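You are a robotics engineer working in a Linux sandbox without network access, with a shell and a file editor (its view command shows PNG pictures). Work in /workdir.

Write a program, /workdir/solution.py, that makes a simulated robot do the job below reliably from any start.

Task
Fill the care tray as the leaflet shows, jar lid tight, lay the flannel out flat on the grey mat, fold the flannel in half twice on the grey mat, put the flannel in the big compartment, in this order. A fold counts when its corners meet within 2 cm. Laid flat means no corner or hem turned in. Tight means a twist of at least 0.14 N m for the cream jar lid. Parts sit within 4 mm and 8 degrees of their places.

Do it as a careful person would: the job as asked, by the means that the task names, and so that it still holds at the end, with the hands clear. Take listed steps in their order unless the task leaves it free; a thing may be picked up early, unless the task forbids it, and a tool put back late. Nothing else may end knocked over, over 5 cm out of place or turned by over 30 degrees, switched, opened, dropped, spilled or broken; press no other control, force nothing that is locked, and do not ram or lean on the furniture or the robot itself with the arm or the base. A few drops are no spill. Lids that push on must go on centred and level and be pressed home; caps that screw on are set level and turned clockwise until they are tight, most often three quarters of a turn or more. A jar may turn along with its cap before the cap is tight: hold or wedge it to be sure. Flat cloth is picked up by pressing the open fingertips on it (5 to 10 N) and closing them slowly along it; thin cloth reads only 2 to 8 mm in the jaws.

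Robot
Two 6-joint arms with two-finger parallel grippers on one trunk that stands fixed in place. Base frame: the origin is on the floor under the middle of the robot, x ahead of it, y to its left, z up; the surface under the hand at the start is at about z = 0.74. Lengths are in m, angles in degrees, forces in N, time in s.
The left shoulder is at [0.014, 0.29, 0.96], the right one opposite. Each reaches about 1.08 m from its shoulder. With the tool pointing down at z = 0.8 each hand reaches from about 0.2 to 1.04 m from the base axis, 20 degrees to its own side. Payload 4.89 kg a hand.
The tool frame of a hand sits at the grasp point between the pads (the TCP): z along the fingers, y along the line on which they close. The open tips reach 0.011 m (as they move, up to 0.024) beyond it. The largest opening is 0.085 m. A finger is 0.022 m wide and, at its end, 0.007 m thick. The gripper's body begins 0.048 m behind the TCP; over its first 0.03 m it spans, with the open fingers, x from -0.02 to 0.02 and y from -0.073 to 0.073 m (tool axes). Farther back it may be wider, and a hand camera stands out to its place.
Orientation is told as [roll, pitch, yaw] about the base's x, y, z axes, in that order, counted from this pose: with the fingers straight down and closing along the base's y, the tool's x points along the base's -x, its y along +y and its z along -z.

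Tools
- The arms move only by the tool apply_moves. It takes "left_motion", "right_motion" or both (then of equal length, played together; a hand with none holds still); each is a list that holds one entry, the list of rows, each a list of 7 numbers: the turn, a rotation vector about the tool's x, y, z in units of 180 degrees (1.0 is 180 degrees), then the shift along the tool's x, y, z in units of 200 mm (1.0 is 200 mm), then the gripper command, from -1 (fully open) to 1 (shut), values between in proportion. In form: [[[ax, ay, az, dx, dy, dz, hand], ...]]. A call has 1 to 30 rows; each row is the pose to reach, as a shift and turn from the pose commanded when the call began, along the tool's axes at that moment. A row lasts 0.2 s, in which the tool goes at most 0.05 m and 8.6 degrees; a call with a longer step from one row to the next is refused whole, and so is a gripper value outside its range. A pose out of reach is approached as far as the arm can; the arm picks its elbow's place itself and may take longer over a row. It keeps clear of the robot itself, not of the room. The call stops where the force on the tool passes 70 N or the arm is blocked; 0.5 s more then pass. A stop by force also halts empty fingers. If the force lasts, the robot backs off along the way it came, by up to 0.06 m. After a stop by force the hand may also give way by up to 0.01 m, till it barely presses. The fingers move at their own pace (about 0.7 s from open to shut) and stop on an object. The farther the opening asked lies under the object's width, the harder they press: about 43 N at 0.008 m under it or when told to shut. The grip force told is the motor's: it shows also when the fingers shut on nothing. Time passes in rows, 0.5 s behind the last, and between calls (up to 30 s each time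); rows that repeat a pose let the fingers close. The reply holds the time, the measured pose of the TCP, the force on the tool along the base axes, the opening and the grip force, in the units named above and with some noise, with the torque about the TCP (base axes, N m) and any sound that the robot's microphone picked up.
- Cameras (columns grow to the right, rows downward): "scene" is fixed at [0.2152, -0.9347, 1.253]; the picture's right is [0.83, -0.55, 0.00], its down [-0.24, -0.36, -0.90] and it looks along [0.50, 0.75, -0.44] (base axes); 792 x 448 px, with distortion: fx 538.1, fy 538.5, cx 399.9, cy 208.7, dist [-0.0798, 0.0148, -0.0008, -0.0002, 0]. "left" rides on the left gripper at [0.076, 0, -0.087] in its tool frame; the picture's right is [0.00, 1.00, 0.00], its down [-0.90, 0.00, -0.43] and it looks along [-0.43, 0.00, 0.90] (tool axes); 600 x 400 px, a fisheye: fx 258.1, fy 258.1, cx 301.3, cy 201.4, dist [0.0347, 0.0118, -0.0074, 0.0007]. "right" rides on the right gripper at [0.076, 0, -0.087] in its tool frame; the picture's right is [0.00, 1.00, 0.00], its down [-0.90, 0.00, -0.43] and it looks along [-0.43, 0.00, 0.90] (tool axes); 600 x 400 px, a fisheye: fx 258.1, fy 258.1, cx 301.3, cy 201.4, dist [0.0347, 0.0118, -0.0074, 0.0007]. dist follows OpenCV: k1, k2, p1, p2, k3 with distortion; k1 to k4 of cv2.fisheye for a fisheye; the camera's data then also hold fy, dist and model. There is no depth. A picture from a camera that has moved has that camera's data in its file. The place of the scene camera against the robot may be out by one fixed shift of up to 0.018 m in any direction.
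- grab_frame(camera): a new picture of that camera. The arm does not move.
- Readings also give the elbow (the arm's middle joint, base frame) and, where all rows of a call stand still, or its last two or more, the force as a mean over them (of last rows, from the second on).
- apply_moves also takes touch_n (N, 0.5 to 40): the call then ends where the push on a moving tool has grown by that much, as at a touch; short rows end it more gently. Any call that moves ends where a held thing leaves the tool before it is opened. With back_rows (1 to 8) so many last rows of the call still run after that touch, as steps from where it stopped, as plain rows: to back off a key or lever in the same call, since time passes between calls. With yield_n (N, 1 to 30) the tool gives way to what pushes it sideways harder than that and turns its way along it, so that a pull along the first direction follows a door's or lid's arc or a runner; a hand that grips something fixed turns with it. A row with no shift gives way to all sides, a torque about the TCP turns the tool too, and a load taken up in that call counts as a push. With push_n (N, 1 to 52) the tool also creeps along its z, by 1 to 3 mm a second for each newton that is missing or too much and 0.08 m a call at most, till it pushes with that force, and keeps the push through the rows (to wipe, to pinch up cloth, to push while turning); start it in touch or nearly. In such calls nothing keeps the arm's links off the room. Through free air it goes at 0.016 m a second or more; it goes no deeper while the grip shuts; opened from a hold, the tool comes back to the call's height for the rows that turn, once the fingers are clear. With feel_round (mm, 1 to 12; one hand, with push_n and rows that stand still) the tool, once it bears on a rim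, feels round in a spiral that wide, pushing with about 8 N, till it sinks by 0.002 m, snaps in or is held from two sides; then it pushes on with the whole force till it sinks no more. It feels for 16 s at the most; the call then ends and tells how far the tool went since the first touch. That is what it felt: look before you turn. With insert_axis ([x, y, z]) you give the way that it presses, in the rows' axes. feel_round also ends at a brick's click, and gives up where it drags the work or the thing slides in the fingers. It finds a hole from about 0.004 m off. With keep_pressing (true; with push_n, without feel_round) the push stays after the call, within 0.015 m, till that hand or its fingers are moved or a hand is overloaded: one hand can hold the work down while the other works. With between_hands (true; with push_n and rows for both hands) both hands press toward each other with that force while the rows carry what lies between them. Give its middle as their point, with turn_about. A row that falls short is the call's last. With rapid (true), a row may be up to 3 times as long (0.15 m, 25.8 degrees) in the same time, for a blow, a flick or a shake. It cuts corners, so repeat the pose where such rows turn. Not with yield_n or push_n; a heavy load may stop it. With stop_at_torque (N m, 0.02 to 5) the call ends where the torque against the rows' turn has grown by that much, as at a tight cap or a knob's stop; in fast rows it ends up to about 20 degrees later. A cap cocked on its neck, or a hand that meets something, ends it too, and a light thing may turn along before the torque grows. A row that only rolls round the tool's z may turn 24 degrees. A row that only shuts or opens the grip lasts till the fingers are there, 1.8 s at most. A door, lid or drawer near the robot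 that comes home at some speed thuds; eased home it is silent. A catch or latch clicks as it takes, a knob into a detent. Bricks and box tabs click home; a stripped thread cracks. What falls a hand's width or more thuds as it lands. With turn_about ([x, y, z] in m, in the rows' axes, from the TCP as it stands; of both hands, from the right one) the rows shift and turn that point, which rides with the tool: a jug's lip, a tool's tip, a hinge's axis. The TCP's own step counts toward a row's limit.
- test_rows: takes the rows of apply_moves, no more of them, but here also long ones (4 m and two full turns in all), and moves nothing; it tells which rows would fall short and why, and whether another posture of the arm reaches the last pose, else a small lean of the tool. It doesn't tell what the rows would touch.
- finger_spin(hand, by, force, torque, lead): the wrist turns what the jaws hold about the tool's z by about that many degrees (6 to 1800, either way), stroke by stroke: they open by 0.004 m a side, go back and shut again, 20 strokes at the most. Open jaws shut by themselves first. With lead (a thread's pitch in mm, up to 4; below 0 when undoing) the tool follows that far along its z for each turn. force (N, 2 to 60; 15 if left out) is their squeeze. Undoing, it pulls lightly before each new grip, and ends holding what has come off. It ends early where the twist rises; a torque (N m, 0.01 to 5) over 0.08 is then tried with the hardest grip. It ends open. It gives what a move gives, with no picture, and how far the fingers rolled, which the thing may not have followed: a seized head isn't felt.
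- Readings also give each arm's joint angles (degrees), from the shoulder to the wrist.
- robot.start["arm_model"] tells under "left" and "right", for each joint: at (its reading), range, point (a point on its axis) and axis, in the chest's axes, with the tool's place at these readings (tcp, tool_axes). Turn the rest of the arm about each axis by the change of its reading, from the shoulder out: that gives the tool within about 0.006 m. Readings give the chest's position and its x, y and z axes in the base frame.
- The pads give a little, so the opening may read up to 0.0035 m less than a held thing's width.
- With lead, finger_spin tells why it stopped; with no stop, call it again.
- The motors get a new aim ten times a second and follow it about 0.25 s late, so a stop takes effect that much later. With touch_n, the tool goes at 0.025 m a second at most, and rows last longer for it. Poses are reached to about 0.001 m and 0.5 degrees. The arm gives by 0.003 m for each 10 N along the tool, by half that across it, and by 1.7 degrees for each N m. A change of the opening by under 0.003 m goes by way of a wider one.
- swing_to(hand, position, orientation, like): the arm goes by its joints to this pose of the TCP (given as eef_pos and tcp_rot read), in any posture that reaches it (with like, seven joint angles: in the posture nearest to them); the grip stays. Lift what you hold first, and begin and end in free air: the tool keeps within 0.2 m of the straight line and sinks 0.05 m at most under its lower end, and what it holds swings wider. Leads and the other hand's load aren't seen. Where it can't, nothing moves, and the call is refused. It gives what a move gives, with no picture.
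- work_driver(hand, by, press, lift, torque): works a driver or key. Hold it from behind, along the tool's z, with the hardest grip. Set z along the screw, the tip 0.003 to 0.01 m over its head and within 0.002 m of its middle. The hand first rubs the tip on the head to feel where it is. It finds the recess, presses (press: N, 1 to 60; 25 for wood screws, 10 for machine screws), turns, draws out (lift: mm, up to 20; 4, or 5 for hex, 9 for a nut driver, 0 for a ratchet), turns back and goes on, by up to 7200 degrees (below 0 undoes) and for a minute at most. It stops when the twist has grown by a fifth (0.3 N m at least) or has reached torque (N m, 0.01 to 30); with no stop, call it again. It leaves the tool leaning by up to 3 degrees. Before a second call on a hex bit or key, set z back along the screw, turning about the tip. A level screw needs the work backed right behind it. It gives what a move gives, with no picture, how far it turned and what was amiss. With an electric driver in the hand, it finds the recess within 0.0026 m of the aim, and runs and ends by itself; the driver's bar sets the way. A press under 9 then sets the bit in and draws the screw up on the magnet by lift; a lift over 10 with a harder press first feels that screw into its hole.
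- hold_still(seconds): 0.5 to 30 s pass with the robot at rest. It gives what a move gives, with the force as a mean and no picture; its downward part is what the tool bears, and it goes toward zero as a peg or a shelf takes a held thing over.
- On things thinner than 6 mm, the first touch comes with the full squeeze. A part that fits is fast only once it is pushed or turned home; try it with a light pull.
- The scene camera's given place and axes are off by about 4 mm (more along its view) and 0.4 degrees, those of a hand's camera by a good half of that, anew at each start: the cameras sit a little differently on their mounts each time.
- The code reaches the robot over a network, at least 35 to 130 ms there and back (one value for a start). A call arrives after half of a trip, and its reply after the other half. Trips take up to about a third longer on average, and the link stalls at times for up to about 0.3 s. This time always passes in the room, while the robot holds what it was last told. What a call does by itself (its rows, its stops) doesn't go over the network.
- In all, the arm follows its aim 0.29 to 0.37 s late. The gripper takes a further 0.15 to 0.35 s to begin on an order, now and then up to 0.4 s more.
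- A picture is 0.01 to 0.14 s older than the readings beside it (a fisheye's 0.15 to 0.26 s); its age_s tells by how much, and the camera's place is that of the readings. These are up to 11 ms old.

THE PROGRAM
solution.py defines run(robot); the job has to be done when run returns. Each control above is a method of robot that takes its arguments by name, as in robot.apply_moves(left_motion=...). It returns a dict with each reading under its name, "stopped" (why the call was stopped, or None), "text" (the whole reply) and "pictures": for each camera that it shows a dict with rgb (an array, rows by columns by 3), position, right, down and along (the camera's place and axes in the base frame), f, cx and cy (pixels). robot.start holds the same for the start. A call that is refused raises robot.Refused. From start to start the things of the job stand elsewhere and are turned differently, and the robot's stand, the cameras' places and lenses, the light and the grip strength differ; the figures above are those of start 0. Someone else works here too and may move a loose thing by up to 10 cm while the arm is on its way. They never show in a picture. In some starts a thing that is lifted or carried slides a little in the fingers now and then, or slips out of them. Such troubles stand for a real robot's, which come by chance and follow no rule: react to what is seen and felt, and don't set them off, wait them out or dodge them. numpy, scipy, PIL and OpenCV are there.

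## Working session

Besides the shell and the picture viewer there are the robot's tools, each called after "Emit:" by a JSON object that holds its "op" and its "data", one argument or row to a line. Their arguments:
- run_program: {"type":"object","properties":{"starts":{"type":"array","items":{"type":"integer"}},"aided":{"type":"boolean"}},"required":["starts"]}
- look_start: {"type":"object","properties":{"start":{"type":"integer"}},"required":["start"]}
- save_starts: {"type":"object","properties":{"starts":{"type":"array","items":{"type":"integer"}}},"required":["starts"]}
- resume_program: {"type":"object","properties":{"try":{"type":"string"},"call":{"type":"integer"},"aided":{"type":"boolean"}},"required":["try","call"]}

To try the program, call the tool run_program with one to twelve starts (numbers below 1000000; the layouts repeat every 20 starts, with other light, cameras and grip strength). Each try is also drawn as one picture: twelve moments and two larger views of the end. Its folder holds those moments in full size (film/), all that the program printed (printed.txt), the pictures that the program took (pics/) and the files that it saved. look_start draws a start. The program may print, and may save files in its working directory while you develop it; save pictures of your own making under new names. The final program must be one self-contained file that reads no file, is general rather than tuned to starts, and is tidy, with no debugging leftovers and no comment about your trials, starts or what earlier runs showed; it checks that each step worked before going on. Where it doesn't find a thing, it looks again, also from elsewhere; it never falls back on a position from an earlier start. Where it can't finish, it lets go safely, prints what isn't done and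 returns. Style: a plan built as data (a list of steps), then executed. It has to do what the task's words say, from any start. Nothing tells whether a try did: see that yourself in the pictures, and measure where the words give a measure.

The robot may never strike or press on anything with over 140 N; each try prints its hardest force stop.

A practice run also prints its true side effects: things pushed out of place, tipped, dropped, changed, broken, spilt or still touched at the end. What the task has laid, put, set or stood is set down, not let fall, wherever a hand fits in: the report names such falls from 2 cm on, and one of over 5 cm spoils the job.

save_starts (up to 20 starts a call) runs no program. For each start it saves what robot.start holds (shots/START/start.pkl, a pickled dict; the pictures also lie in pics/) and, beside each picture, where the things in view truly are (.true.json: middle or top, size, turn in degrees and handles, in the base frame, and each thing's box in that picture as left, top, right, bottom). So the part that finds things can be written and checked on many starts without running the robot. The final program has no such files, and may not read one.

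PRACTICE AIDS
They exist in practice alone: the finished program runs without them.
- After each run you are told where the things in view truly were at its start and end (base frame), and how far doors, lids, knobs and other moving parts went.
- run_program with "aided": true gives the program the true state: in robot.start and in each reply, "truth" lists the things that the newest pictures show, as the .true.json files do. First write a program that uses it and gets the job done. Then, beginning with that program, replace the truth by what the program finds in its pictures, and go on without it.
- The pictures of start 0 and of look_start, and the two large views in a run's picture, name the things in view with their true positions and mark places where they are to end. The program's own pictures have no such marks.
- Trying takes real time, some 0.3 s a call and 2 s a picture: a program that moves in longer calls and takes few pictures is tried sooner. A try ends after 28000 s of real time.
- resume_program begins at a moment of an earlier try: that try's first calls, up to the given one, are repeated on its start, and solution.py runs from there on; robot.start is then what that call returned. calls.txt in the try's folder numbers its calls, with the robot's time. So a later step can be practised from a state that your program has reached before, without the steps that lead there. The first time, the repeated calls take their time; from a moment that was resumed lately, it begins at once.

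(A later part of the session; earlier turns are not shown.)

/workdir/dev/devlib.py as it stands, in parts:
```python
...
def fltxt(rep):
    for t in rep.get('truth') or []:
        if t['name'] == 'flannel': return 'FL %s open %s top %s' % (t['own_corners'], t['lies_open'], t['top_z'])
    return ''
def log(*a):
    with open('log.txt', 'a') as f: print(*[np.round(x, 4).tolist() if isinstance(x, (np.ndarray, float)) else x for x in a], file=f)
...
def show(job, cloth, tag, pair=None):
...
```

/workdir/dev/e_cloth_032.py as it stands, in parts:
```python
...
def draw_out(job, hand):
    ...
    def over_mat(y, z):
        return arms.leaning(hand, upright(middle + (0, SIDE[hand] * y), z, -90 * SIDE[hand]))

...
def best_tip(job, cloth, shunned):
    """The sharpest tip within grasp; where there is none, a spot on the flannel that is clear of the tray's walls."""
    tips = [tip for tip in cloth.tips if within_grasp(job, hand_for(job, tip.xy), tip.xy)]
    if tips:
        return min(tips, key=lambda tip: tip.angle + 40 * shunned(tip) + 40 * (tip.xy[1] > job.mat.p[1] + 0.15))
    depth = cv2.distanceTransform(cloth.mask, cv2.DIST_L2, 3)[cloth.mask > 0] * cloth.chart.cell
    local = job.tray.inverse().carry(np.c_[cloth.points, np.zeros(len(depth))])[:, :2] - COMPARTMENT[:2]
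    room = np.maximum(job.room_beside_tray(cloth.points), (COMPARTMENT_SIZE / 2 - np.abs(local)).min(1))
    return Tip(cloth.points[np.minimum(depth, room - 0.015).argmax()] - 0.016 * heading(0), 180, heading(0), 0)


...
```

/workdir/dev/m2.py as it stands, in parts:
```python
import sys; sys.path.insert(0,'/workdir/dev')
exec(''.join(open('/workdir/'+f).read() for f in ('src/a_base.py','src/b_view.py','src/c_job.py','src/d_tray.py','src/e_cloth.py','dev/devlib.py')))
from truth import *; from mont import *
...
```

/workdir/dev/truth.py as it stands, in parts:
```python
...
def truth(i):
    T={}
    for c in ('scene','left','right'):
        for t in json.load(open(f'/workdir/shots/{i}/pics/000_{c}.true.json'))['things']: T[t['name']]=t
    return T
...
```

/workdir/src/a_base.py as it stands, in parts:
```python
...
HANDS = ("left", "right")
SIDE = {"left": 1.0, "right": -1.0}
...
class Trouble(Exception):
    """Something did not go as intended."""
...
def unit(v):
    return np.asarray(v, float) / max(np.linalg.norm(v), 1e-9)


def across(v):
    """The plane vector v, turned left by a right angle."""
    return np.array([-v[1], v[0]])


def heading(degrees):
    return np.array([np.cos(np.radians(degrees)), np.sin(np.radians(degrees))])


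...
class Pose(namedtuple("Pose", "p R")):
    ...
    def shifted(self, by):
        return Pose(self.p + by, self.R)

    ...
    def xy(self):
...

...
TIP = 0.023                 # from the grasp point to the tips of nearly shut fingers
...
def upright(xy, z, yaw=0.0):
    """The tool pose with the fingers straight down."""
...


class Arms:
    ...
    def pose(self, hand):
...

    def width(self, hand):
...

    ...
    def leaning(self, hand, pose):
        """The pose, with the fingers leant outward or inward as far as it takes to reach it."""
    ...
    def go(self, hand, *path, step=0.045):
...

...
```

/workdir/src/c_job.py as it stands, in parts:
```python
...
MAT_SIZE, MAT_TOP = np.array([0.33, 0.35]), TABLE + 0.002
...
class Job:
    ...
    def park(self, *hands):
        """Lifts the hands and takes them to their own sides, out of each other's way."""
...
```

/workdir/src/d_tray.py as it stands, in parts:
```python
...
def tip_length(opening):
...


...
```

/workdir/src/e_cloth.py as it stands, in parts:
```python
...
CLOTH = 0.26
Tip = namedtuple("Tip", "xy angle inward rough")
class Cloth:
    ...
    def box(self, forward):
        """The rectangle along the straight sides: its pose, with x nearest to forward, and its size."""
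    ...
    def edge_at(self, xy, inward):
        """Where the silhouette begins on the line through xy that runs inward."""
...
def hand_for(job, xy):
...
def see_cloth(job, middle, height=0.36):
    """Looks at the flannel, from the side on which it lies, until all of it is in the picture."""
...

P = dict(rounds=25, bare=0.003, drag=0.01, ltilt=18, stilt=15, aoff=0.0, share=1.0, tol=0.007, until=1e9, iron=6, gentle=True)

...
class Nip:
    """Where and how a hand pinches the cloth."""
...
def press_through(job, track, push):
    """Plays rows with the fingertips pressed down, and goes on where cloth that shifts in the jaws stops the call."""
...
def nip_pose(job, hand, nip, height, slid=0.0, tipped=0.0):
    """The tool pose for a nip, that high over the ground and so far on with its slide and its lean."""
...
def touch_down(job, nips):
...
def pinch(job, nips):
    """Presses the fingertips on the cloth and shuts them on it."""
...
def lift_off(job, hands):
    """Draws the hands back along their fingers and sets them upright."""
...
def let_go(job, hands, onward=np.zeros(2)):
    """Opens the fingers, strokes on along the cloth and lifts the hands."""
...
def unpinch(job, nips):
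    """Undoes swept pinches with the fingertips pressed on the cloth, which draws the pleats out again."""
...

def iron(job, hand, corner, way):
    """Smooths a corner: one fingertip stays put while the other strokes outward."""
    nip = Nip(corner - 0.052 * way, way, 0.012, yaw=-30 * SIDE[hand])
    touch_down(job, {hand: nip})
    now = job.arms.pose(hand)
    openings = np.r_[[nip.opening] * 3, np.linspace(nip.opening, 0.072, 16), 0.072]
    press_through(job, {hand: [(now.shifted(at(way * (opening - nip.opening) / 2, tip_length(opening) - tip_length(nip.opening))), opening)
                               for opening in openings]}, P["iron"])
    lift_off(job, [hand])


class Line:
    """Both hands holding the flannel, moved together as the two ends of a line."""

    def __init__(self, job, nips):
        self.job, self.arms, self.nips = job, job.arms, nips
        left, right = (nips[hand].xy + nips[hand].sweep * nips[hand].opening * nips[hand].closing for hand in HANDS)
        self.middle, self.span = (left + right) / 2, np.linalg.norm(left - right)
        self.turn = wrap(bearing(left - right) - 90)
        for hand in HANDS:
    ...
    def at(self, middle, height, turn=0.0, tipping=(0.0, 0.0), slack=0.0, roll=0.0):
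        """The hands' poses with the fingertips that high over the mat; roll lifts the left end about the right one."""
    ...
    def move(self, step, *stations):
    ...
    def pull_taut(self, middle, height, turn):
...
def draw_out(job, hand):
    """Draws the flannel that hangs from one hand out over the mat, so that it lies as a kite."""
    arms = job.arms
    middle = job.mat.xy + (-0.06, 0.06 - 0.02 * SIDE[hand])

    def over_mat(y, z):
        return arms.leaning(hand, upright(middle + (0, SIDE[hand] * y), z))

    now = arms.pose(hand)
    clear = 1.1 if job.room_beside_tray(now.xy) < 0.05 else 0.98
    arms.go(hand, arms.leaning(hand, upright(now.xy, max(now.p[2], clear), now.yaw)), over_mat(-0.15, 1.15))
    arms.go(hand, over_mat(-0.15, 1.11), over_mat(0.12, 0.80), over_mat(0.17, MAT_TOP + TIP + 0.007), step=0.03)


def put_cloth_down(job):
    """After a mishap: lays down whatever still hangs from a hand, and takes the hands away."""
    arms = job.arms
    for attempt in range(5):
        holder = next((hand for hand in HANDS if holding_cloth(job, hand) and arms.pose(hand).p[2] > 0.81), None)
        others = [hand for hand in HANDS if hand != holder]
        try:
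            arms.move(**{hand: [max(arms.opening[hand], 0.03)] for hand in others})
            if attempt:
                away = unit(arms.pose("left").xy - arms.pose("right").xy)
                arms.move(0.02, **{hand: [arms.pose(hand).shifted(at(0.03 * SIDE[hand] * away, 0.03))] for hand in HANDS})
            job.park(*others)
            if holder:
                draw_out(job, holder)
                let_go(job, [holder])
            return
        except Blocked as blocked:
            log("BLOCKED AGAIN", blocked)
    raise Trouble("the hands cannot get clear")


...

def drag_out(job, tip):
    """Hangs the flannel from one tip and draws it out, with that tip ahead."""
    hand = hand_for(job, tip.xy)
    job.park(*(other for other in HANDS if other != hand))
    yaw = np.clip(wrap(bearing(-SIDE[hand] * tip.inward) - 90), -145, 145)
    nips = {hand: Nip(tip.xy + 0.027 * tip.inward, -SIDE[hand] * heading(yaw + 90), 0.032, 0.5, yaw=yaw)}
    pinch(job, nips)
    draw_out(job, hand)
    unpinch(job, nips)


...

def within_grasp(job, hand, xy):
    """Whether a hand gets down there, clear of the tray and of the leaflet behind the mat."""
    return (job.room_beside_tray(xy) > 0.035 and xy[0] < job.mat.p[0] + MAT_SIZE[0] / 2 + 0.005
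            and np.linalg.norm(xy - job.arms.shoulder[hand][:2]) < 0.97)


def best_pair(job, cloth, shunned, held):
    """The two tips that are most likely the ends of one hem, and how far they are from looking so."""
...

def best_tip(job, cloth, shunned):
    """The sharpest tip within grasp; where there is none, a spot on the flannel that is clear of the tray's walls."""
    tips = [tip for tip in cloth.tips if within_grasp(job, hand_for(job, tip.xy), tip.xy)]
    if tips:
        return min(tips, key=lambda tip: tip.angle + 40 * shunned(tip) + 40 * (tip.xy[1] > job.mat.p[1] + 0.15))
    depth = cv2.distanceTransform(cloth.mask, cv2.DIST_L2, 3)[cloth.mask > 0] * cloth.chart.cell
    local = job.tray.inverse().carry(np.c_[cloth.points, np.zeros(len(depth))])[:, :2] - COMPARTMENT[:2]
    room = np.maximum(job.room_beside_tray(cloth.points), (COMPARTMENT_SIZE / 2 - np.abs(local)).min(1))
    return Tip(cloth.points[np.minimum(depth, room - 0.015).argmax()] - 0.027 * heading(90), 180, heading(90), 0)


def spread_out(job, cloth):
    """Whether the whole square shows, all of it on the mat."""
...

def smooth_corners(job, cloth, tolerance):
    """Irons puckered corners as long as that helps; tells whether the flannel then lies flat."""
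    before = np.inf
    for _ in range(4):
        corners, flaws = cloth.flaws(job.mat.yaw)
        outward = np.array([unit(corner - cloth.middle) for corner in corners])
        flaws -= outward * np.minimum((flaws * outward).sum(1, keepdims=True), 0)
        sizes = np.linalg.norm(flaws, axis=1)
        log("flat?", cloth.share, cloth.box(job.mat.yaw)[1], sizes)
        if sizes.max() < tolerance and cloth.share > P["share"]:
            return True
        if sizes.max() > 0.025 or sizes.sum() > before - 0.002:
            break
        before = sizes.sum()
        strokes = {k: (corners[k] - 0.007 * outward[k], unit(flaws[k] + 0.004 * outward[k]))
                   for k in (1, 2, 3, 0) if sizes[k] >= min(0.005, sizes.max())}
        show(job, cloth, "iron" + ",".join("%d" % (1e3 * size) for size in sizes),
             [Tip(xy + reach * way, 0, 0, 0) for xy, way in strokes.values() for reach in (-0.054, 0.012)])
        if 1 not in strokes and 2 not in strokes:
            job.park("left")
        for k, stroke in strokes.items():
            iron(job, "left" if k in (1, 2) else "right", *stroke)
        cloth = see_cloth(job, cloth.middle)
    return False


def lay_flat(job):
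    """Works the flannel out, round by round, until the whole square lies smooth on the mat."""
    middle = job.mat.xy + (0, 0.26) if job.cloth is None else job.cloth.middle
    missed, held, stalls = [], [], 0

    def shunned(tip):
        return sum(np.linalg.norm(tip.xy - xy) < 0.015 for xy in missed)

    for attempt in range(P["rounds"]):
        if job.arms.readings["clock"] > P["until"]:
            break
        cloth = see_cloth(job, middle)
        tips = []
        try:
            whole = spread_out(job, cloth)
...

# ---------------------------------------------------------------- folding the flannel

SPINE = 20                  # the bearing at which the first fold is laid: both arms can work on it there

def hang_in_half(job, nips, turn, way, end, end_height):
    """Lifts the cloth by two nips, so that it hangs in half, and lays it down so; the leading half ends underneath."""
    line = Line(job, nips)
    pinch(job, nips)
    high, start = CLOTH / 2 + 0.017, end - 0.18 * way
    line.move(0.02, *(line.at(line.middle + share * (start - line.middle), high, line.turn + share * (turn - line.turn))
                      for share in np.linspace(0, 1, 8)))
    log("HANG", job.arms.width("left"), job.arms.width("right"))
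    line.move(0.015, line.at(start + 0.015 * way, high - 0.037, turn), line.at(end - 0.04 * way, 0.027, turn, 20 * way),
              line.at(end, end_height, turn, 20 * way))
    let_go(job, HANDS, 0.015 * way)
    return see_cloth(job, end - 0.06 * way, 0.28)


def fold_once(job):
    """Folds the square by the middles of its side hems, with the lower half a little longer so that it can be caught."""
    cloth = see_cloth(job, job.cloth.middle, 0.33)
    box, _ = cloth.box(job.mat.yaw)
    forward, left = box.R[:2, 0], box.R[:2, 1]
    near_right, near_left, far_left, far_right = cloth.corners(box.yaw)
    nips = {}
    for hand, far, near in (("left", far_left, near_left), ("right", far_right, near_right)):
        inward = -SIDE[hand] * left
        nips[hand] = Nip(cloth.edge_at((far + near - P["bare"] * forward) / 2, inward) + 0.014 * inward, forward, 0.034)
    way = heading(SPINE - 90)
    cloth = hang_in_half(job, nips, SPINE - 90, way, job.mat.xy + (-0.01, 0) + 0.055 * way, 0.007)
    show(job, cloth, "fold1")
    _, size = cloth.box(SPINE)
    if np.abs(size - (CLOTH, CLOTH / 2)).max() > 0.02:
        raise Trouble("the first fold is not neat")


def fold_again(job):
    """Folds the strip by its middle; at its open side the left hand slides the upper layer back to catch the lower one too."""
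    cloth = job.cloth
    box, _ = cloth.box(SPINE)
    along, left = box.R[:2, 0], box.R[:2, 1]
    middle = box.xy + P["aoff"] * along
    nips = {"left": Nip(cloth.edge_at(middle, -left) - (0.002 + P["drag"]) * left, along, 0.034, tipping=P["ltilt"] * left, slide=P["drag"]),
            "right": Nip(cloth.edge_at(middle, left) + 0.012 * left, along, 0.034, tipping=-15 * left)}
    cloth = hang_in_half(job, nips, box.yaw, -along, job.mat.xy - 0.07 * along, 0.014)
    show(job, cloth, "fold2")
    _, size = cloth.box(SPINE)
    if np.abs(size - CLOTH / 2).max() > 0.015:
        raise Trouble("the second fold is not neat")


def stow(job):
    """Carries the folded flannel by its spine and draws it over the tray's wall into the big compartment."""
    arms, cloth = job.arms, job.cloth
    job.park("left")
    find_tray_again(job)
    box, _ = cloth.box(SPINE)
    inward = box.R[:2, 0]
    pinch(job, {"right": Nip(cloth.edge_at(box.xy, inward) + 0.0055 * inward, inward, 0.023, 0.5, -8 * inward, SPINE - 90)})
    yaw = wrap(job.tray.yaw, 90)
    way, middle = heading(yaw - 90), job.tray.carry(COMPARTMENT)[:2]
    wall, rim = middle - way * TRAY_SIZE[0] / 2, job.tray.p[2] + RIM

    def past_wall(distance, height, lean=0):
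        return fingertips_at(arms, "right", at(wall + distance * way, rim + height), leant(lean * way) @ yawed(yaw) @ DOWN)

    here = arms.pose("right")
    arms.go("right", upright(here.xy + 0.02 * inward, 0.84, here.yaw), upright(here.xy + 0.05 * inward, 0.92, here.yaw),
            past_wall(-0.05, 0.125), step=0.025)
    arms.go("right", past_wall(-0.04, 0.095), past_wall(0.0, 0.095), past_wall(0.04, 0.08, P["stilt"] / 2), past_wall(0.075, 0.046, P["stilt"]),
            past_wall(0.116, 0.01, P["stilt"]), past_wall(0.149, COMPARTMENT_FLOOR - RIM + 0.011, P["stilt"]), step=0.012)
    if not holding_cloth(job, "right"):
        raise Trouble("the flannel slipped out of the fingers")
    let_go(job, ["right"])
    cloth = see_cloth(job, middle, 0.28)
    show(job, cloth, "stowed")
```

View /workdir/view/e_044.png

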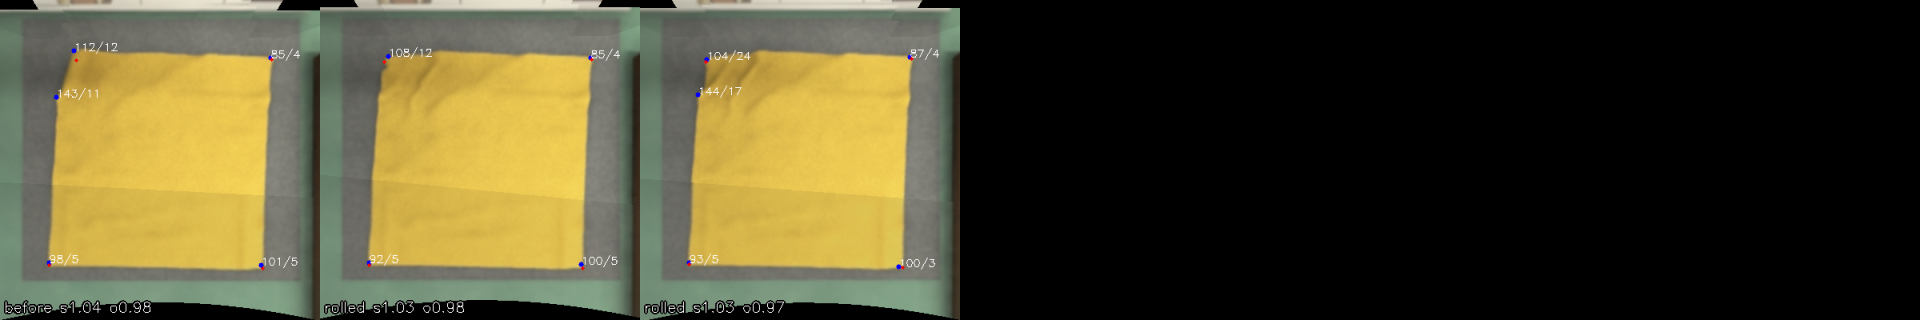

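```bash
cd /workdir; cat dev/story.py; python3 dev/story.py 032 | cut -c1-420; python3 dev/story.py 034 | cut -c1-420
```

```text
import sys,re,glob
for d in sorted(glob.glob(f'/workdir/runs/{sys.argv[1]}_start*')):
    out=[]
    for l in open(d+'/log.txt'):
        w=l.split()
        if not w: continue
        if w[0]=='SHOW':
            if w[2] in('FLAT','fold1','fold2','stowed'): out.append('['+' '.join(w[2:w.index('FL')] if 'FL' in w else w[2:])+']')
            else: out.append(w[3][1:].lstrip('0')+'('+w[2]+')')
        elif w[0]=='SPREAD': out[-1]+=('N' if w[1]=='True' else 'R')+('+' if float(w[2])>0 else '-')+('T' if len(w)>4 and float(w[4]) else '')+('F' if len(w)>5 and w[5]=='True' else '')
        elif w[0]=='MISSED': out[-1]+='x'+('slip' if 'left the tool' in l or 'slipped' in l else 'short' if 'short' in l else '' if 'not caught' in l else l[7:30])
        elif w[0]=='BLOCKED': out[-1]+='!slip' if 'left the tool' in l else '!force' if '70 N' in l else '!short' if 'fell short' in l else '!'+l[8:40]
        elif w[0] in('TROUBLE','CYCLE'): out.append('\n    '+l.strip()[:60])
        elif w[0]=='LOC': out.append(l[10:].strip().replace(' ',''))
    print(d[-2:],' '.join(out))
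80 
    CYCLE .25(inf) .42(5.7)x .42(10.1) .30(4.3)R+ .33(8.5)R+ .36(8.4)R+ .36(9.4) .34(3.4)R+ .80(3.7)N- .92(2.0)N+ .95(3.6)N-T .96(1.2)N- [FLAT s1.03 o0.97] [[134,2,3],[128,-2,-5],[-133,-2,2],[-129,2,0]][268.0,133.0] [fold1 s0.53 o0.50 gap 5 10] [[7,-4,8],[1,-2,0],[-2,4,-9],[-6,1,0]][137.0,136.0] [fold2 s0.27 o0.25 gap 20] [[-13,2,11],[3,-7,1],[-1,9,-8],[10,-4,-5]][148.0,142.0] [stowed s0.31 o0.26 gap 28]
81 
    CYCLE .26(inf) .46(6.0)R+ .63(1.3)N- 1.00(iron6,11,4,5) 1.00(iron5,11,1,5) 1.00(2.2)N+ 1.03(iron4,9,3,5)xslip [FLAT s1.04 o1.00] [[132,-1,0],[-134,1,-2],[-131,2,1],[133,-1,2]][270.0,133.0] [fold1 s0.54 o0.51 gap 2 4] [[3,3,0],[4,-4,-1],[-6,1,-1],[-1,-1,4]][135.0,134.0] [fold2 s0.27 o0.26 gap 11] [[4,-2,2],[3,1,-2],[3,2,-4],[-10,-1,4]][137.0,136.0] [stowed s0.28 o0.25 gap 16] 
    CYCLE .27(inf) .20(8.8) .48(6.1)R+ .61(5.8)R+ .88(3.9)N- .95(3.6)N+ .99(iron8,9,3,13) 1.00(iron4,2,1,12) .99(1.4)N-T 
    TROUBLE the flannel does not lie flat
82 
    CYCLE .23(inf) .40(6.1)R+ .66(1.0)N- [FLAT s1.01 o0.97] [[-135,2,-1],[-128,-1,-2],[136,-3,1],[127,1,2]][266.0,131.0] [fold1 s0.53 o0.50 gap 8 9] [[-4,3,-5],[0,0,0],[6,1,2],[-1,-3,2]][137.0,134.0] [fold2 s0.28 o0.26 gap 12] [[10,1,-6],[7,-2,2],[-4,4,2],[-14,-3,0]][136.0,136.0] [stowed s0.27 o0.25 gap 26] 
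    CYCLE .27(inf) .24(5.9) .49(5.4)R+ .74(2.2)N- 1.01(iron6,4,1,7) [FLAT s1.02 o0.96] [[137,-1,-5],[-128,0,-1],[-135,2,-1],[127,-1,6]][268.0,130.0] [fold1 s0.52 o0.50 gap 7 15] [[10,11,-4],[5,-2,-5],[-19,-6,-2],[4,-3,9]][136.0,139.0] [fold2 s0.28 o0.26 gap 34] [[5,8,0],[5,4,-5],[2,-6,-5],[-11,-6,11]][137.0,141.0] [stowed s0.28 o0.25 gap 24]
83 
    CYCLE .26(inf) .38(7.5)R+ .56(4.5)R+ .90(1.6)N- .96(3.2)N+ .94(1.1)N-T 1.01(1.6)N+ 1.01(iron9,5,8,6) [FLAT s1.01 o0.96] [[138,2,2],[-123,1,6],[-133,5,-8],[119,-8,-1]][269.0,131.0] [fold1 s0.53 o0.50 gap 17 21] [[4,-1,8],[-5,6,-7],[2,5,-7],[-1,-10,7]][134.0,134.0] [fold2 s0.27 o0.25 gap 21] 
    TROUBLE stopped in row 1 (right hand): the held thing left t 
    CYCLE .26(inf) .37(2.6)R+ .47(5.3)R+ .52(4.2)R+ .53(4.3)R+ .48(4.0)R+ 
    TROUBLE the flannel does not lie flat
84 
    CYCLE .32(5.3)R+ .99(0.7)N- 1.04(iron4,1,12,5) [FLAT s1.04 o0.99] [[-135,-1,-2],[-131,-1,0],[134,2,5],[132,0,-2]][270.0,133.0] [fold1 s0.54 o0.51 gap 4 7] 
    TROUBLE stopped in row 4 (right hand): the held thing left t 
    CYCLE .49(13.3) .42(4.7)R+ .53(1.2)R+ .97(3.2)N- 1.01(iron5,16,3,12) .94(iron0,22,4,2) .95(2.4)N+ .99(iron7,19,11,5) 1.00(iron1,14,10,6) .96(iron0,9,8,10) .97(iron0,6,5,5) .91(2.0)N+T .97(0.9)N- 1.00(iron8,2,14,16)xslip 1.01(iron7,3,17,6)xslip 
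    TROUBLE the flannel does not lie flat
86 
    CYCLE .34(15.5) .43(4.8)R+ .48(2.7)R+ .98(0.5)N- 1.02(iron0,1,3,7) [FLAT s1.03 o0.97] [[134,0,-1],[-133,2,-4],[-132,0,4],[131,-2,1]][267.0,131.0] [fold1 s0.53 o0.51 gap 4 8] [[7,4,3],[-7,5,0],[-4,-5,-8],[3,-4,7]][140.0,132.0] [fold2 s0.28 o0.26 gap 17] [[5,-2,4],[1,3,-1],[1,3,-8],[-8,-4,6]][138.0,137.0] [stowed s0.28 o0.26 gap 18] 
    CYCLE .28(inf) .40(7.4)R+ .47(5.6)R+ .97(0.7)N- 1.01(iron2,5,6,7) .96(0.7)N- [FLAT s1.01 o0.96] [[-135,1,-3],[131,-3,-2],[135,2,1],[-130,1,3]][267.0,130.0] [fold1 s0.52 o0.48 gap 7 8] [[15,-10,-6],[-5,3,6],[-3,3,8],[-7,5,-6]][141.0,136.0] [fold2 s0.28 o0.27 gap 27] [[16,-5,-9],[-10,2,6],[-12,5,9],[6,-2,-7]][143.0,147.0] [stowed s0.31 o0.28 gap 34]
87 
    CYCLE .25(inf) .40(4.5)R+ .67(0.4)N- 1.03(iron3,1,17,3) 1.04(iron3,0,14,0) 1.04(1.5)N+ 1.00(iron6,4,21,2) 1.00(iron1,6,18,2) 1.00(0.5)N- 1.03(iron1,1,18,1) 1.03(2.3)N+ 1.00(iron7,6,15,6) .99(iron4,6,13,2) .98(0.4)N- 1.04(iron3,1,13,3) 1.04(iron2,0,11,4) 1.03(1.7)N+ 1.00(iron5,6,16,7) 1.00(iron4,5,19,4) 1.00(0.7)N- 1.04(iron2,1,18,2) 1.04(2.1)N+ 1.00(iron5,7,15,5) .99(iron1,7,16,3) .99(0.6)N- 
    TROUBLE the flannel does not lie flat
88 
    CYCLE .27(inf) .41(7.1)R+ .83(4.1)N- .83(4.3)N+ .88(3.7)xshort .81(1.9)N- .98(3.5)N+ [FLAT s1.01 o0.97] [[133,2,2],[-131,-1,4],[-134,-2,-2],[132,1,-2]][268.0,133.0] [fold1 s0.53 o0.51 gap 4 6] [[-4,-1,7],[-5,5,-2],[3,-3,-1],[6,-1,-2]][139.0,134.0] [fold2 s0.27 o0.26 gap 12] [[-11,3,4],[5,0,-3],[-1,3,0],[6,-6,-2]][139.0,137.0] [stowed s0.28 o0.25 gap 20] 
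    CYCLE .28(inf) .30(5.0) .45(6.9)R+ .82(2.2)N- 1.01(iron1,4,3,10) [FLAT s1.02 o0.96] [[135,0,-4],[128,2,6],[-133,3,3],[-130,-5,-4]][266.0,132.0] [fold1 s0.53 o0.49 gap 11 12] [[6,2,-3],[3,-2,11],[-3,5,-10],[-6,-5,1]][136.0,135.0] [fold2 s0.27 o0.26 gap 23] [[3,2,2],[-10,0,10],[7,3,-11],[-1,-5,0]][138.0,135.0] [stowed s0.28 o0.25 gap 27]
90 
    CYCLE .28(inf) .27(6.6) .32(6.9)R+ .44(8.1)R+ .48(4.6)R+ .50(5.4)R+ .47(3.6)R+ .48(6.2)R+ .50(5.6)R+ .50(5.5)R+ .49(5.7)R+ .49(5.5)R+ .45(4.3)R+ .47(8.0)R+ .49(7.7)R+ 
    TROUBLE the flannel does not lie flat
93 
    CYCLE .25(inf) .34(2.9)R+ .59(2.7)R+ 1.02(1.9)x .97(4.8)N- .98(2.2)N+ .99(iron5,6,10,9) [FLAT s1.03 o0.97] [[132,0,0],[129,2,-1],[-136,-1,-1],[-125,-1,1]][269.0,132.0] [fold1 s0.53 o0.50 gap 4 10] [[2,-5,2],[7,2,2],[2,1,-2],[-11,2,-3]][136.0,133.0] [fold2 s0.27 o0.26 gap 19] [[-7,-2,-1],[6,-4,3],[2,4,4],[0,2,-5]][146.0,138.0] [stowed s0.30 o0.25 gap 13] 
    CYCLE .29(inf) .33(5.5)R+ .66(5.4)R+ .95(3.1)N- 1.00(iron5,5,3,14)xslip 1.03(iron10,4,2,11) 1.02(iron6,2,0,11) 1.02(2.7)N+ 
    TROUBLE the flannel does not lie flat
94 
    CYCLE .25(inf) .39(6.4)R+ .50(1.7)R+ 1.01(1.8)N- .98(2.4)N+ .98(1.8)N- 1.03(iron2,11,14,3) .98(iron2,8,13,3) .97(3.0)xshort .42(5.9)R+ .60(3.0)R+ .96(4.4)N- .92(1.6)N+ [FLAT s1.02 o0.97] [[-134,4,-5],[130,3,-6],[129,-10,7],[-125,3,2]][267.0,132.0] [fold1 s0.52 o0.50 gap 10 18] [[11,6,-4],[9,6,-2],[2,-9,13],[-22,-3,-5]][135.0,132.0] [fold2 s0.27 o0.25 gap 33] [[9,4,-5],[2,3,-1],[-22,-1,12],[11,-6,-7]][139.0,137.0]
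99 
    CYCLE .25(inf) .27(4.6) .43(3.6)R+ .60(2.3)R+ 1.01(3.7)N- 1.02(iron7,2,11,13) [FLAT s1.02 o0.97] [[133,4,6],[128,-8,4],[-136,4,-6],[-125,1,-3]][267.0,132.0] [fold1 s0.53 o0.50 gap 11 13] [[2,5,3],[1,-11,0],[8,2,0],[-11,4,-4]][136.0,132.0] [fold2 s0.27 o0.25 gap 19] [[-18,12,-2],[9,-23,4],[13,4,2],[-4,7,-4]][141.0,142.0] [stowed s0.30 o0.26 gap 44] 
    CYCLE .29(inf) .32(6.0)xslip!short!slip .29(7.1)xslip .29(7.3) .30(6.8)xslip .31(5.8)xslip .24(7.6)xslip .24(15.0)xstopped in row 4 (left !AGAIN stopped in row 3 (left han 
    TROUBLE the flannel does not lie flat
01 
    CYCLE True .26(inf) .41(4.4)R+ .91(1.4)N- .96(3.5)N+ 1.00(iron10,3,1,10) 1.03(iron2,4,3,10) 1.03(iron2,3,3,10) 1.02(0.7)N+F .88(1.7)xslip .41(5.6)R- .46(3.4)x .45(6.5)x 
    TROUBLE the flannel does not lie flat
02 
    CYCLE False .23(inf)xslip .22(inf) .45(3.8)R+ .62(1.3)N- 1.04(iron1,5,7,3) .88(0.5)N- 1.03(iron2,10,12,0) 1.03(iron4,11,7,0) 1.03(iron4,9,4,0) 1.03(1.0)N+ [FLAT s1.04 o0.98] [[132,0,4],[131,-2,-3],[-134,1,-3],[-129,2,2]][268.0,133.0] [fold1 s0.53 o0.50 gap 7 7] [[3,41,18],[21,-70,-14],[-15,-23,-14],[-9,51,11]][139.0,164.0] [fold2 s0.33 o0.30 gap 127] 
    TROUBLE the second fold is not neat
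03 
    CYCLE True .25(inf)x .25(inf)x .26(inf) .36(4.5)R+ .65(4.5)R- .93(2.2)N+ 1.00(iron7,19,2,8) .98(iron4,7,3,6) .97(iron4,2,1,5) .96(iron3,2,1,4) .97(1.8)N- .90(1.7)N+T 
    TROUBLE the flannel does not lie flat
04 
    CYCLE True .32(5.2)R- .96(3.6)N+ .96(0.7)N- 1.01(iron10,5,6,3) 1.02(iron8,2,1,3) 1.02(3.2)N-F .87(0.7)N+ 1.01(iron15,7,10,3) 1.02(iron13,2,13,3) 1.02(1.9)N- .99(2.4)N+ 
    TROUBLE the flannel does not lie flat
05 
    CYCLE False .34(15.3) .39(3.9)R+ .68(3.5)R+ .93(2.4)xslip 1.00(iron8,5,9,10) 1.02(iron14,0,6,1) 1.02(1.2)N- 1.01(2.8)N-F .89(3.0)N+ .99(iron3,21,3,4) 1.00(iron3,10,3,5) .98(0.7)N- 
    TROUBLE the flannel does not lie flat
06 
    CYCLE True .34(inf) .38(5.1)R- .65(2.3)R+ 1.00(2.4)N- 1.00(iron18,1,6,3) 1.00(iron17,2,3,3) 1.00(0.6)N+ 1.03(iron10,4,2,2) [FLAT s1.03 o0.97] [[131,3,-4],[-124,-4,13],[-136,1,-2],[129,0,-5]][269.0,133.0] [fold1 s0.54 o0.51 gap 3 19] [[4,-7,9],[-17,4,-7],[3,11,-7],[10,-8,5]][139.0,141.0] [fold2 s0.29 o0.27 gap 31] [[-49,36,-9],[-21,27,-9],[36,-22,-8],[34,-41,26]][122.0,192.0] [stowed s0.34 o0.29 gap 118]
07 
    CYCLE True .25(inf) .35(2.5)R- .59(1.0)N+ 1.03(iron4,10,7,3) .96(3.8)x .93(5.5)N+ 1.03(iron4,7,8,3) 1.03(0.9)N+F .87(1.7)xslip .35(inf) .48(2.6)R- .64(3.5)R+ 
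    TROUBLE the flannel does not lie flat
08 
    CYCLE False .27(inf) .58(4.5)N+ .99(iron4,5,16,19) 1.00(iron2,0,12,3) .98(0.3)N- 1.03(iron0,2,3,7) [FLAT s1.04 o0.97] [[-132,6,-7],[-126,5,-12],[130,-17,6],[128,6,11]][269.0,132.0] [fold1 s0.53 o0.50 gap 8 23] [[-22,38,13],[1,-64,-8],[26,-12,-8],[-6,38,3]][144.0,145.0] [fold2 s0.30 o0.28 gap 106] 
    TROUBLE the second fold is not neat
10 
    CYCLE True .28(inf) .42(4.2)R- .65(1.7)N+ 1.02(iron4,8,1,3) [FLAT s1.02 o0.97] [[-136,0,0],[-130,-1,-2],[136,1,-1],[130,0,4]][265.0,132.0] [fold1 s0.52 o0.50 gap 6 7] [[-20,32,-2],[20,-64,-2],[23,0,-2],[-22,33,5]][167.0,139.0] [fold2 s0.34 o0.31 gap 106] 
    TROUBLE the second fold is not neat
14 
    CYCLE False .25(inf) .47(1.7)R+ .98(0.4)N- 1.04(iron2,3,7,9) [FLAT s1.04 o0.99] [[-134,7,2],[-130,-15,3],[134,1,-3],[130,7,-3]][271.0,133.0] [fold1 s0.54 o0.51 gap 7 22] 
    TROUBLE the flannel was not caught
17 
    CYCLE False .35(inf) .41(2.1)R+ .80(1.9)N- 1.02(iron3,20,7,5) 1.01(iron5,17,0,1) 1.02(1.0)N+ .98(iron5,12,9,1) 1.02(iron2,4,13,2) [FLAT s1.01 o0.96] [[-123,5,-2],[-123,5,-5],[111,-9,6],[136,-1,2]][269.0,133.0] [fold1 s0.54 o0.50 gap 3 26] [[6,3,-10],[3,3,-6],[-13,-6,7],[4,0,8]][136.0,134.0] [fold2 s0.27 o0.25 gap 27] [[2,8,-9],[13,2,-1],[-18,-8,5],[3,-2,7]][139.0,142.0] [stowed s0.30 o0.26 gap 32]
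19 
    CYCLE True .25(inf) .47(2.2)R+ .71(0.7)N- 1.00(iron10,11,4,3) 1.00(iron2,9,6,5) 1.01(iron5,9,2,0) 1.01(iron0,8,5,1) 1.01(0.9)N+ [FLAT s1.03 o0.99] [[-133,0,6],[-130,-2,-3],[135,0,-3],[128,1,-1]][266.0,133.0] [fold1 s0.53 o0.50 gap 7 9] [[2,0,-2],[9,-2,-2],[-3,5,1],[-8,-3,4]][134.0,135.0] [fold2 s0.27 o0.26 gap 17] [[-73,38,2],[82,-76,-4],[62,7,-2],[-71,31,4]][212.0,130.0] [stowed s0.41 o0.36 gap 192]
```

```bash
cd /workdir; cp src/e_cloth.py dev/e_cloth_034.py; python3 - <<'EOF'
s = open('src/e_cloth.py').read()
def rep(a, b, n=1):
    global s
    assert s.count(a) == n, (a, s.count(a))
    s = s.replace(a, b)
def between(a, b, new):
    global s
    i = s.index(a); j = s.index(b, i) if b else len(s)
    s = s[:i] + new + s[j:]

rep('P = dict(rounds=25, bare=0.003, drag=0.01, ltilt=18, stilt=15, aoff=0.0, share=1.0, tol=0.007, until=1e9, iron=6, gentle=True)',
    'P = dict(rounds=25, bare=0.003, drag=0.016, d0=0.003, ltilt=18, stilt=15, aoff=0.001, share=1.0, tol=0.007, until=1e9, iron=6, roll=5, pat=0)')

between('def iron(', 'class Line', '''def iron(job, hand, place, way):
    """Smooths the cloth at a place: one fingertip stays put while the other strokes over it."""
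    nip = Nip(place - 0.034 * way, way, 0.012, yaw=-30 * SIDE[hand])
    touch_down(job, {hand: nip})
    now = job.arms.pose(hand)
    openings = np.r_[[nip.opening] * 3, np.linspace(nip.opening, 0.068, 15), 0.068]
    press_through(job, {hand: [(now.shifted(at(way * (opening - nip.opening) / 2, tip_length(opening) - tip_length(nip.opening))), opening)
                               for opening in openings]}, P["iron"])
    lift_off(job, [hand])


def roll_out(job, hand, corner, way):
    """Brings out a corner that is turned under, by drawing the cloth above it inward and back."""
    nip = Nip(corner, across(way), 0.012, yaw=-30 * SIDE[hand])
    touch_down(job, {hand: nip})
    now = job.arms.pose(hand)
    path = np.r_[0, 0, 0, np.linspace(0, -0.028, 12), -0.028, np.linspace(-0.028, 0, 10), 0]
    press_through(job, {hand: [(now.shifted(at(way * distance, 0)), nip.opening) for distance in path]}, 8)
    lift_off(job, [hand])


def pat(job, hand, place, closing, push):
    """Presses the fingertips on the cloth for a moment."""
    nip = Nip(place, closing, 0.008, yaw=-30 * SIDE[hand])
    job.arms.go(hand, nip.opening, nip_pose(job, hand, nip, 0.1), nip_pose(job, hand, nip, 0.035))
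    job.arms.go(hand, nip_pose(job, hand, nip, 0.012), step=0.006)
    press_through(job, {hand: [(job.arms.pose(hand), nip.opening)] * 10}, push)
    lift_off(job, [hand])


''')

rep('return arms.leaning(hand, upright(middle + (0, SIDE[hand] * y), z))', 'return arms.leaning(hand, upright(middle + (0, SIDE[hand] * y), z, -90 * SIDE[hand]))')
rep('''over_mat(0.17, MAT_TOP + TIP + 0.007), step=0.03)
''', '''over_mat(0.17, MAT_TOP + TIP + 0.007), step=0.03)
    let_go(job, [hand])
''')
rep('''                draw_out(job, holder)
                let_go(job, [holder])
''', '''                draw_out(job, holder)
''')

between('def drag_out(', 'def within_grasp', '''def drag_out(job, tip, bite):
    """Hangs the flannel from one tip and draws it out; a deep bite takes only the upper of two layers."""
    hand = hand_for(job, tip.xy)
    job.park(*(other for other in HANDS if other != hand))
    pinch(job, {hand: Nip(tip.xy + bite * tip.inward, across(tip.inward), 0.034)})
    draw_out(job, hand)


def spread(job, cloth, tips, neat, turn=0.0):
    """Lifts the flannel by two tips, pulls it taut between them and draws it out over the mat.

    A neat spread takes a clean hem just inside its corners, lays it down the way it lay and smooths the pleats out.
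    Gives the two places at which it let go.
    """
    left, right = sorted(tips, key=lambda tip: -tip.xy[1])
    along = unit(left.xy - right.xy)
    inward = across(along) * np.sign(across(along) @ (cloth.middle - left.xy))
    nips = {}
    for hand, tip in zip(HANDS, (left, right)):
        sideways = -SIDE[hand] * along
        side_hem = cloth.edge_at(tip.xy + 0.02 * sideways + 0.013 * inward, sideways)
        hem = cloth.edge_at(side_hem + 0.024 * sideways, inward)
        nips[hand] = Nip(hem + 0.013 * inward, sideways, 0.032, 0.5) if neat else Nip(tip.xy + 0.016 * tip.inward, inward, 0.034)
    line = Line(job, nips)
    pinch(job, nips)
    way = heading(turn + (180 if neat and inward[0] > 0 else 0))
    lane = job.mat.xy + ((-0.03, 0.02) if turn else (0, 0.005) if neat else (0, 0.05))
    back, ahead = (0.22 if turn else 0.23, 0.1) if way[0] > 0 else (0.16, 0.138)
    start, end = lane - back * way, lane + ahead * way
    high = 0.288 if neat else 0.358
    line.span -= 0.008
    line.move(0.04, *(line.at(line.middle + share ** 1.5 * (start - line.middle), 0.035 + share * (high - 0.035),
                              line.turn + share ** 2 * (turn - line.turn)) for share in np.linspace(0, 1, 5)))
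    line.pull_taut(start, high, turn)
    line.span -= 0.006
    if neat:
        ramp = [(0.0, 0.254), (back + ahead - 0.235, 0.227), (back + ahead - 0.035, 0.028)]
    else:
        ramp = [(0.01, 0.328), (back + ahead - 0.05, 0.03)]
    line.move(0.03, *(line.at(start + distance * way, height, turn) for distance, height in ramp), line.at(end, 0.005, turn))
    log("SPREAD", neat, way[0], line.span, turn)
    places = [job.arms.pose(hand).xy for hand in HANDS]
    if neat:
        unpinch(job, nips)
    else:
        let_go(job, HANDS)
    return places


''')
rep('- 0.027 * heading(90), 180, heading(90), 0)', '- 0.016 * heading(0), 180, heading(0), 0)')

between('def smooth_corners', '# ---------------------------------------------------------------- folding', '''def smooth_corners(job, cloth, tolerance):
    """Irons puckered corners, and rolls out those on which that fails; tells whether the flannel then lies flat."""
    before, rolled = np.full(4, np.inf), np.zeros(4, bool)
    for _ in range(6):
        corners, flaws = cloth.flaws(job.mat.yaw)
        outward = np.array([unit(corner - cloth.middle) for corner in corners])
        flaws -= outward * np.minimum((flaws * outward).sum(1, keepdims=True), 0)
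        sizes = np.linalg.norm(flaws, axis=1)
        log("flat?", cloth.share, cloth.box(job.mat.yaw)[1], sizes)
        if sizes.max() < tolerance and cloth.share > P["share"]:
            return True
        stubborn = (sizes > before - 0.002) & (sizes >= min(tolerance, sizes.max()))
        if sizes.max() > 0.03 or not spread_out(job, cloth) or (stubborn & (rolled | (sizes < tolerance))).any():
            break
        chosen = [k for k in (1, 2, 3, 0) if sizes[k] >= min(0.006, sizes.max())]
        show(job, cloth, "iron" + ",".join("%d%s" % (1e3 * size, "r" * int(r)) for size, r in zip(sizes, stubborn)),
             [Tip(corners[k] - 0.02 * outward[k] + reach * unit(flaws[k] + 0.004 * outward[k]), 0, 0, 0) for k in chosen for reach in (-0.04, 0.028)])
        if 1 not in chosen and 2 not in chosen:
            job.park("left")
        for k in chosen:
            hand, way = "left" if k in (1, 2) else "right", unit(flaws[k] + 0.004 * outward[k])
            if stubborn[k]:
                roll_out(job, hand, corners[k], way)
            else:
                iron(job, hand, corners[k] - 0.02 * outward[k], way)
        before, rolled = np.where(stubborn, np.inf, sizes), rolled | stubborn
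        cloth = see_cloth(job, cloth.middle)
    return False


def lay_flat(job):
    """Works the flannel out, round by round, until the whole square lies smooth on the mat."""
    middle = job.mat.xy + (0, 0.26) if job.cloth is None else job.cloth.middle
    missed, held, shares = [], [], []

    def shunned(tip):
        return sum(np.linalg.norm(tip.xy - xy) < 0.015 for xy in missed)

    for attempt in range(P["rounds"]):
        if job.arms.readings["clock"] > P["until"]:
            break
        cloth = see_cloth(job, middle)
        tips = []
        try:
            if spread_out(job, cloth) and smooth_corners(job, cloth, P["tol"] + 0.0005 * max(attempt - 6, 0)):
                return show(job, job.cloth, "FLAT")
            cloth = job.cloth
            shares.append(cloth.share)
            stalled = len(shares) > 3 and max(shares[-3:]) < max(shares[:-3]) + 0.06
            shares = [] if stalled else shares
            cost, tips = best_pair(job, cloth, shunned, held)
            if cost > 9 or cloth.share < 0.3 or (stalled and cloth.share < 0.8):
                tips = [best_tip(job, cloth, shunned, 90 * stalled)]
            show(job, cloth, "%.1f" % cost, tips)
            if len(tips) == 1:
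                held = drag_out(job, *tips, 0.036 if stalled else 0.016)
            else:
                square = all(abs(tip.angle - 90) < 20 for tip in tips)
                held = spread(job, cloth, tips, cloth.share > (0.55 if square else 0.8), -50 * stalled)
            missed = []
        except Trouble as trouble:
            log("MISSED", trouble)
            STORY.append("x" + str(trouble)[-12:])
            missed += [tip.xy for tip in tips]
            put_cloth_down(job)
        middle = job.mat.xy - (0.03, -0.03)
    raise Trouble("the flannel does not lie flat")


''')
rep('''def best_tip(job, cloth, shunned):
    """The sharpest tip within grasp; where there is none, a spot on the flannel that is clear of the tray's walls."""''',
'''def best_tip(job, cloth, shunned, angle):
    """The tip within grasp that is nearest to that angle; where there is none, a spot that is clear of the tray's walls."""''')
rep('key=lambda tip: tip.angle + 40', 'key=lambda tip: abs(tip.angle - angle) + 40')

between('def hang_in_half', 'def fold_once', '''def hang_in_half(job, nips, turn, way, end, end_height, roll=0.0):
    """Lifts the cloth by two nips, so that it hangs in half, and lays it down so; the leading half ends underneath.

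    It comes down on a shallow slope, which drags the hems back instead of tucking them under.
    """
    line = Line(job, nips)
    pinch(job, nips)
    high, start = CLOTH / 2 + 0.017, end - 0.22 * way
    line.move(0.02, *(line.at(line.middle + share * (start - line.middle), high, line.turn + share * (turn - line.turn))
                      for share in np.linspace(0, 1, 8)))
    log("HANG", job.arms.width("left"), job.arms.width("right"))
    line.move(0.015, line.at(start + 0.005 * way, 0.126, turn, roll=roll), line.at(start + 0.09 * way, 0.08, turn, roll=roll),
              line.at(end - 0.04 * way, 0.027, turn, 20 * way), line.at(end, end_height, turn, 20 * way))
    let_go(job, HANDS, 0.015 * way)
    return see_cloth(job, end - 0.06 * way, 0.28)


''')
rep('job.mat.xy + (-0.01, 0) + 0.055 * way, 0.007)', 'job.mat.xy + (-0.01, 0) + 0.075 * way, 0.007)')
rep('(0.002 + P["drag"])', '(P["d0"] + P["drag"])')
rep('job.mat.xy - 0.07 * along, 0.014)', 'job.mat.xy - 0.1 * along, 0.014, P["roll"])')
rep('Nip(cloth.edge_at(box.xy, inward) + 0.0055 * inward, inward, 0.023, 0.5, -8 * inward, SPINE - 90)', 'Nip(cloth.edge_at(box.xy, inward) + 0.0135 * inward, inward, 0.037, 0.5, -8 * inward, SPINE - 90)')
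rep('''past_wall(0.075, 0.046, P["stilt"]),
            past_wall(0.116, 0.01, P["stilt"]), past_wall(0.149,''', '''past_wall(0.072, 0.044, P["stilt"]),
            past_wall(0.108, 0.01, P["stilt"]), past_wall(0.14,''')
open('src/e_cloth.py', 'w').write(s)
EOF
cat > dev/exp.py <<'EOF'
cloth = see_cloth(job, job.mat.xy, 0.36)
STORY.append(str(smooth_corners(job, cloth, 0.007)))
show(job, job.cloth, 'end')
STORY.append(fltxt({'truth': [robot.truth['flannel']]}))
EOF
dev/mk t8
```

```text
(no output)
```

Emit:
{"op": "resume_program", "data": {
  "try": "032_start87",
  "call": 71,
  "aided": true
}}

```text
start 87: the program ran to its end; ended at 228 s after 30 calls; force stops 0; side effects: none; picture: runs/045_start87/film.png
truly, at the start (base frame, m): care tray middle [0.727, -0.146, 0.757], turned 92.0 degrees; black polish tin middle [0.62, -0.344, 0.751], turned -111.0 degrees; brown polish tin middle [0.7, -0.468, 0.751], turned 133.0 degrees; suede block middle [0.858, -0.414, 0.753], turned 148.0 degrees; horsehair brush middle [0.727, -0.334, 0.756], turned -111.0 degrees; shoe cream jar middle [0.792, -0.475, 0.762], turned -89.0 degrees; cream jar lid middle [0.984, -0.24, 0.747], turned 120.0 degrees; flannel middle [0.827, 0.333, 0.757], its own corners [[0.725, 0.353, 0.742], [0.824, 0.304, 0.741], [0.917, 0.271, 0.741], [0.828, 0.426, 0.744]], 24% lying open; grey mat top [0.778, 0.095, 0.742], turned -90.0 degrees; big compartment top [0.799, -0.144, 0.747], turned 92.0 degrees
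truly, at the end (base frame, m): care tray middle [0.725, -0.192, 0.756], turned 90.0 degrees; black polish tin middle [0.62, -0.344, 0.751], turned -111.0 degrees; brown polish tin middle [0.7, -0.468, 0.751], turned 133.0 degrees; suede block middle [0.858, -0.414, 0.753], turned 148.0 degrees; horsehair brush middle [0.726, -0.341, 0.756], turned -111.0 degrees; shoe cream jar middle [0.792, -0.475, 0.762], turned -89.0 degrees; cream jar lid middle [0.984, -0.24, 0.747], turned 120.0 degrees; flannel middle [0.77, 0.107, 0.744], its own corners [[0.636, 0.237, 0.743], [0.885, 0.209, 0.746], [0.904, -0.022, 0.748], [0.639, -0.026, 0.743]], 97% lying open; grey mat top [0.778, 0.095, 0.742], turned -90.0 degrees; big compartment top [0.797, -0.192, 0.746], turned 90.0 degrees; leaflet middle [1.047, 0.12, 0.873], turned -90.0 degrees; heel block middle [0.667, -0.603, 0.754], turned -90.0 degrees; heel trim middle [0.751, -0.603, 0.756], turned -90.0 degrees
iron2,1,18,4 s1.03 o0.98
iron2,1,11,1 s1.04 o0.99
iron2,1,11r,1 s1.04 o0.99
iron3,2,20,0 s1.03 o0.98
False
end s1.03 o0.97
FL [[0.636, 0.237, 0.743], [0.885, 0.209, 0.746], [0.904, -0.022, 0.748], [0.639, -0.026, 0.743]] open 0.97 top 0.753
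```

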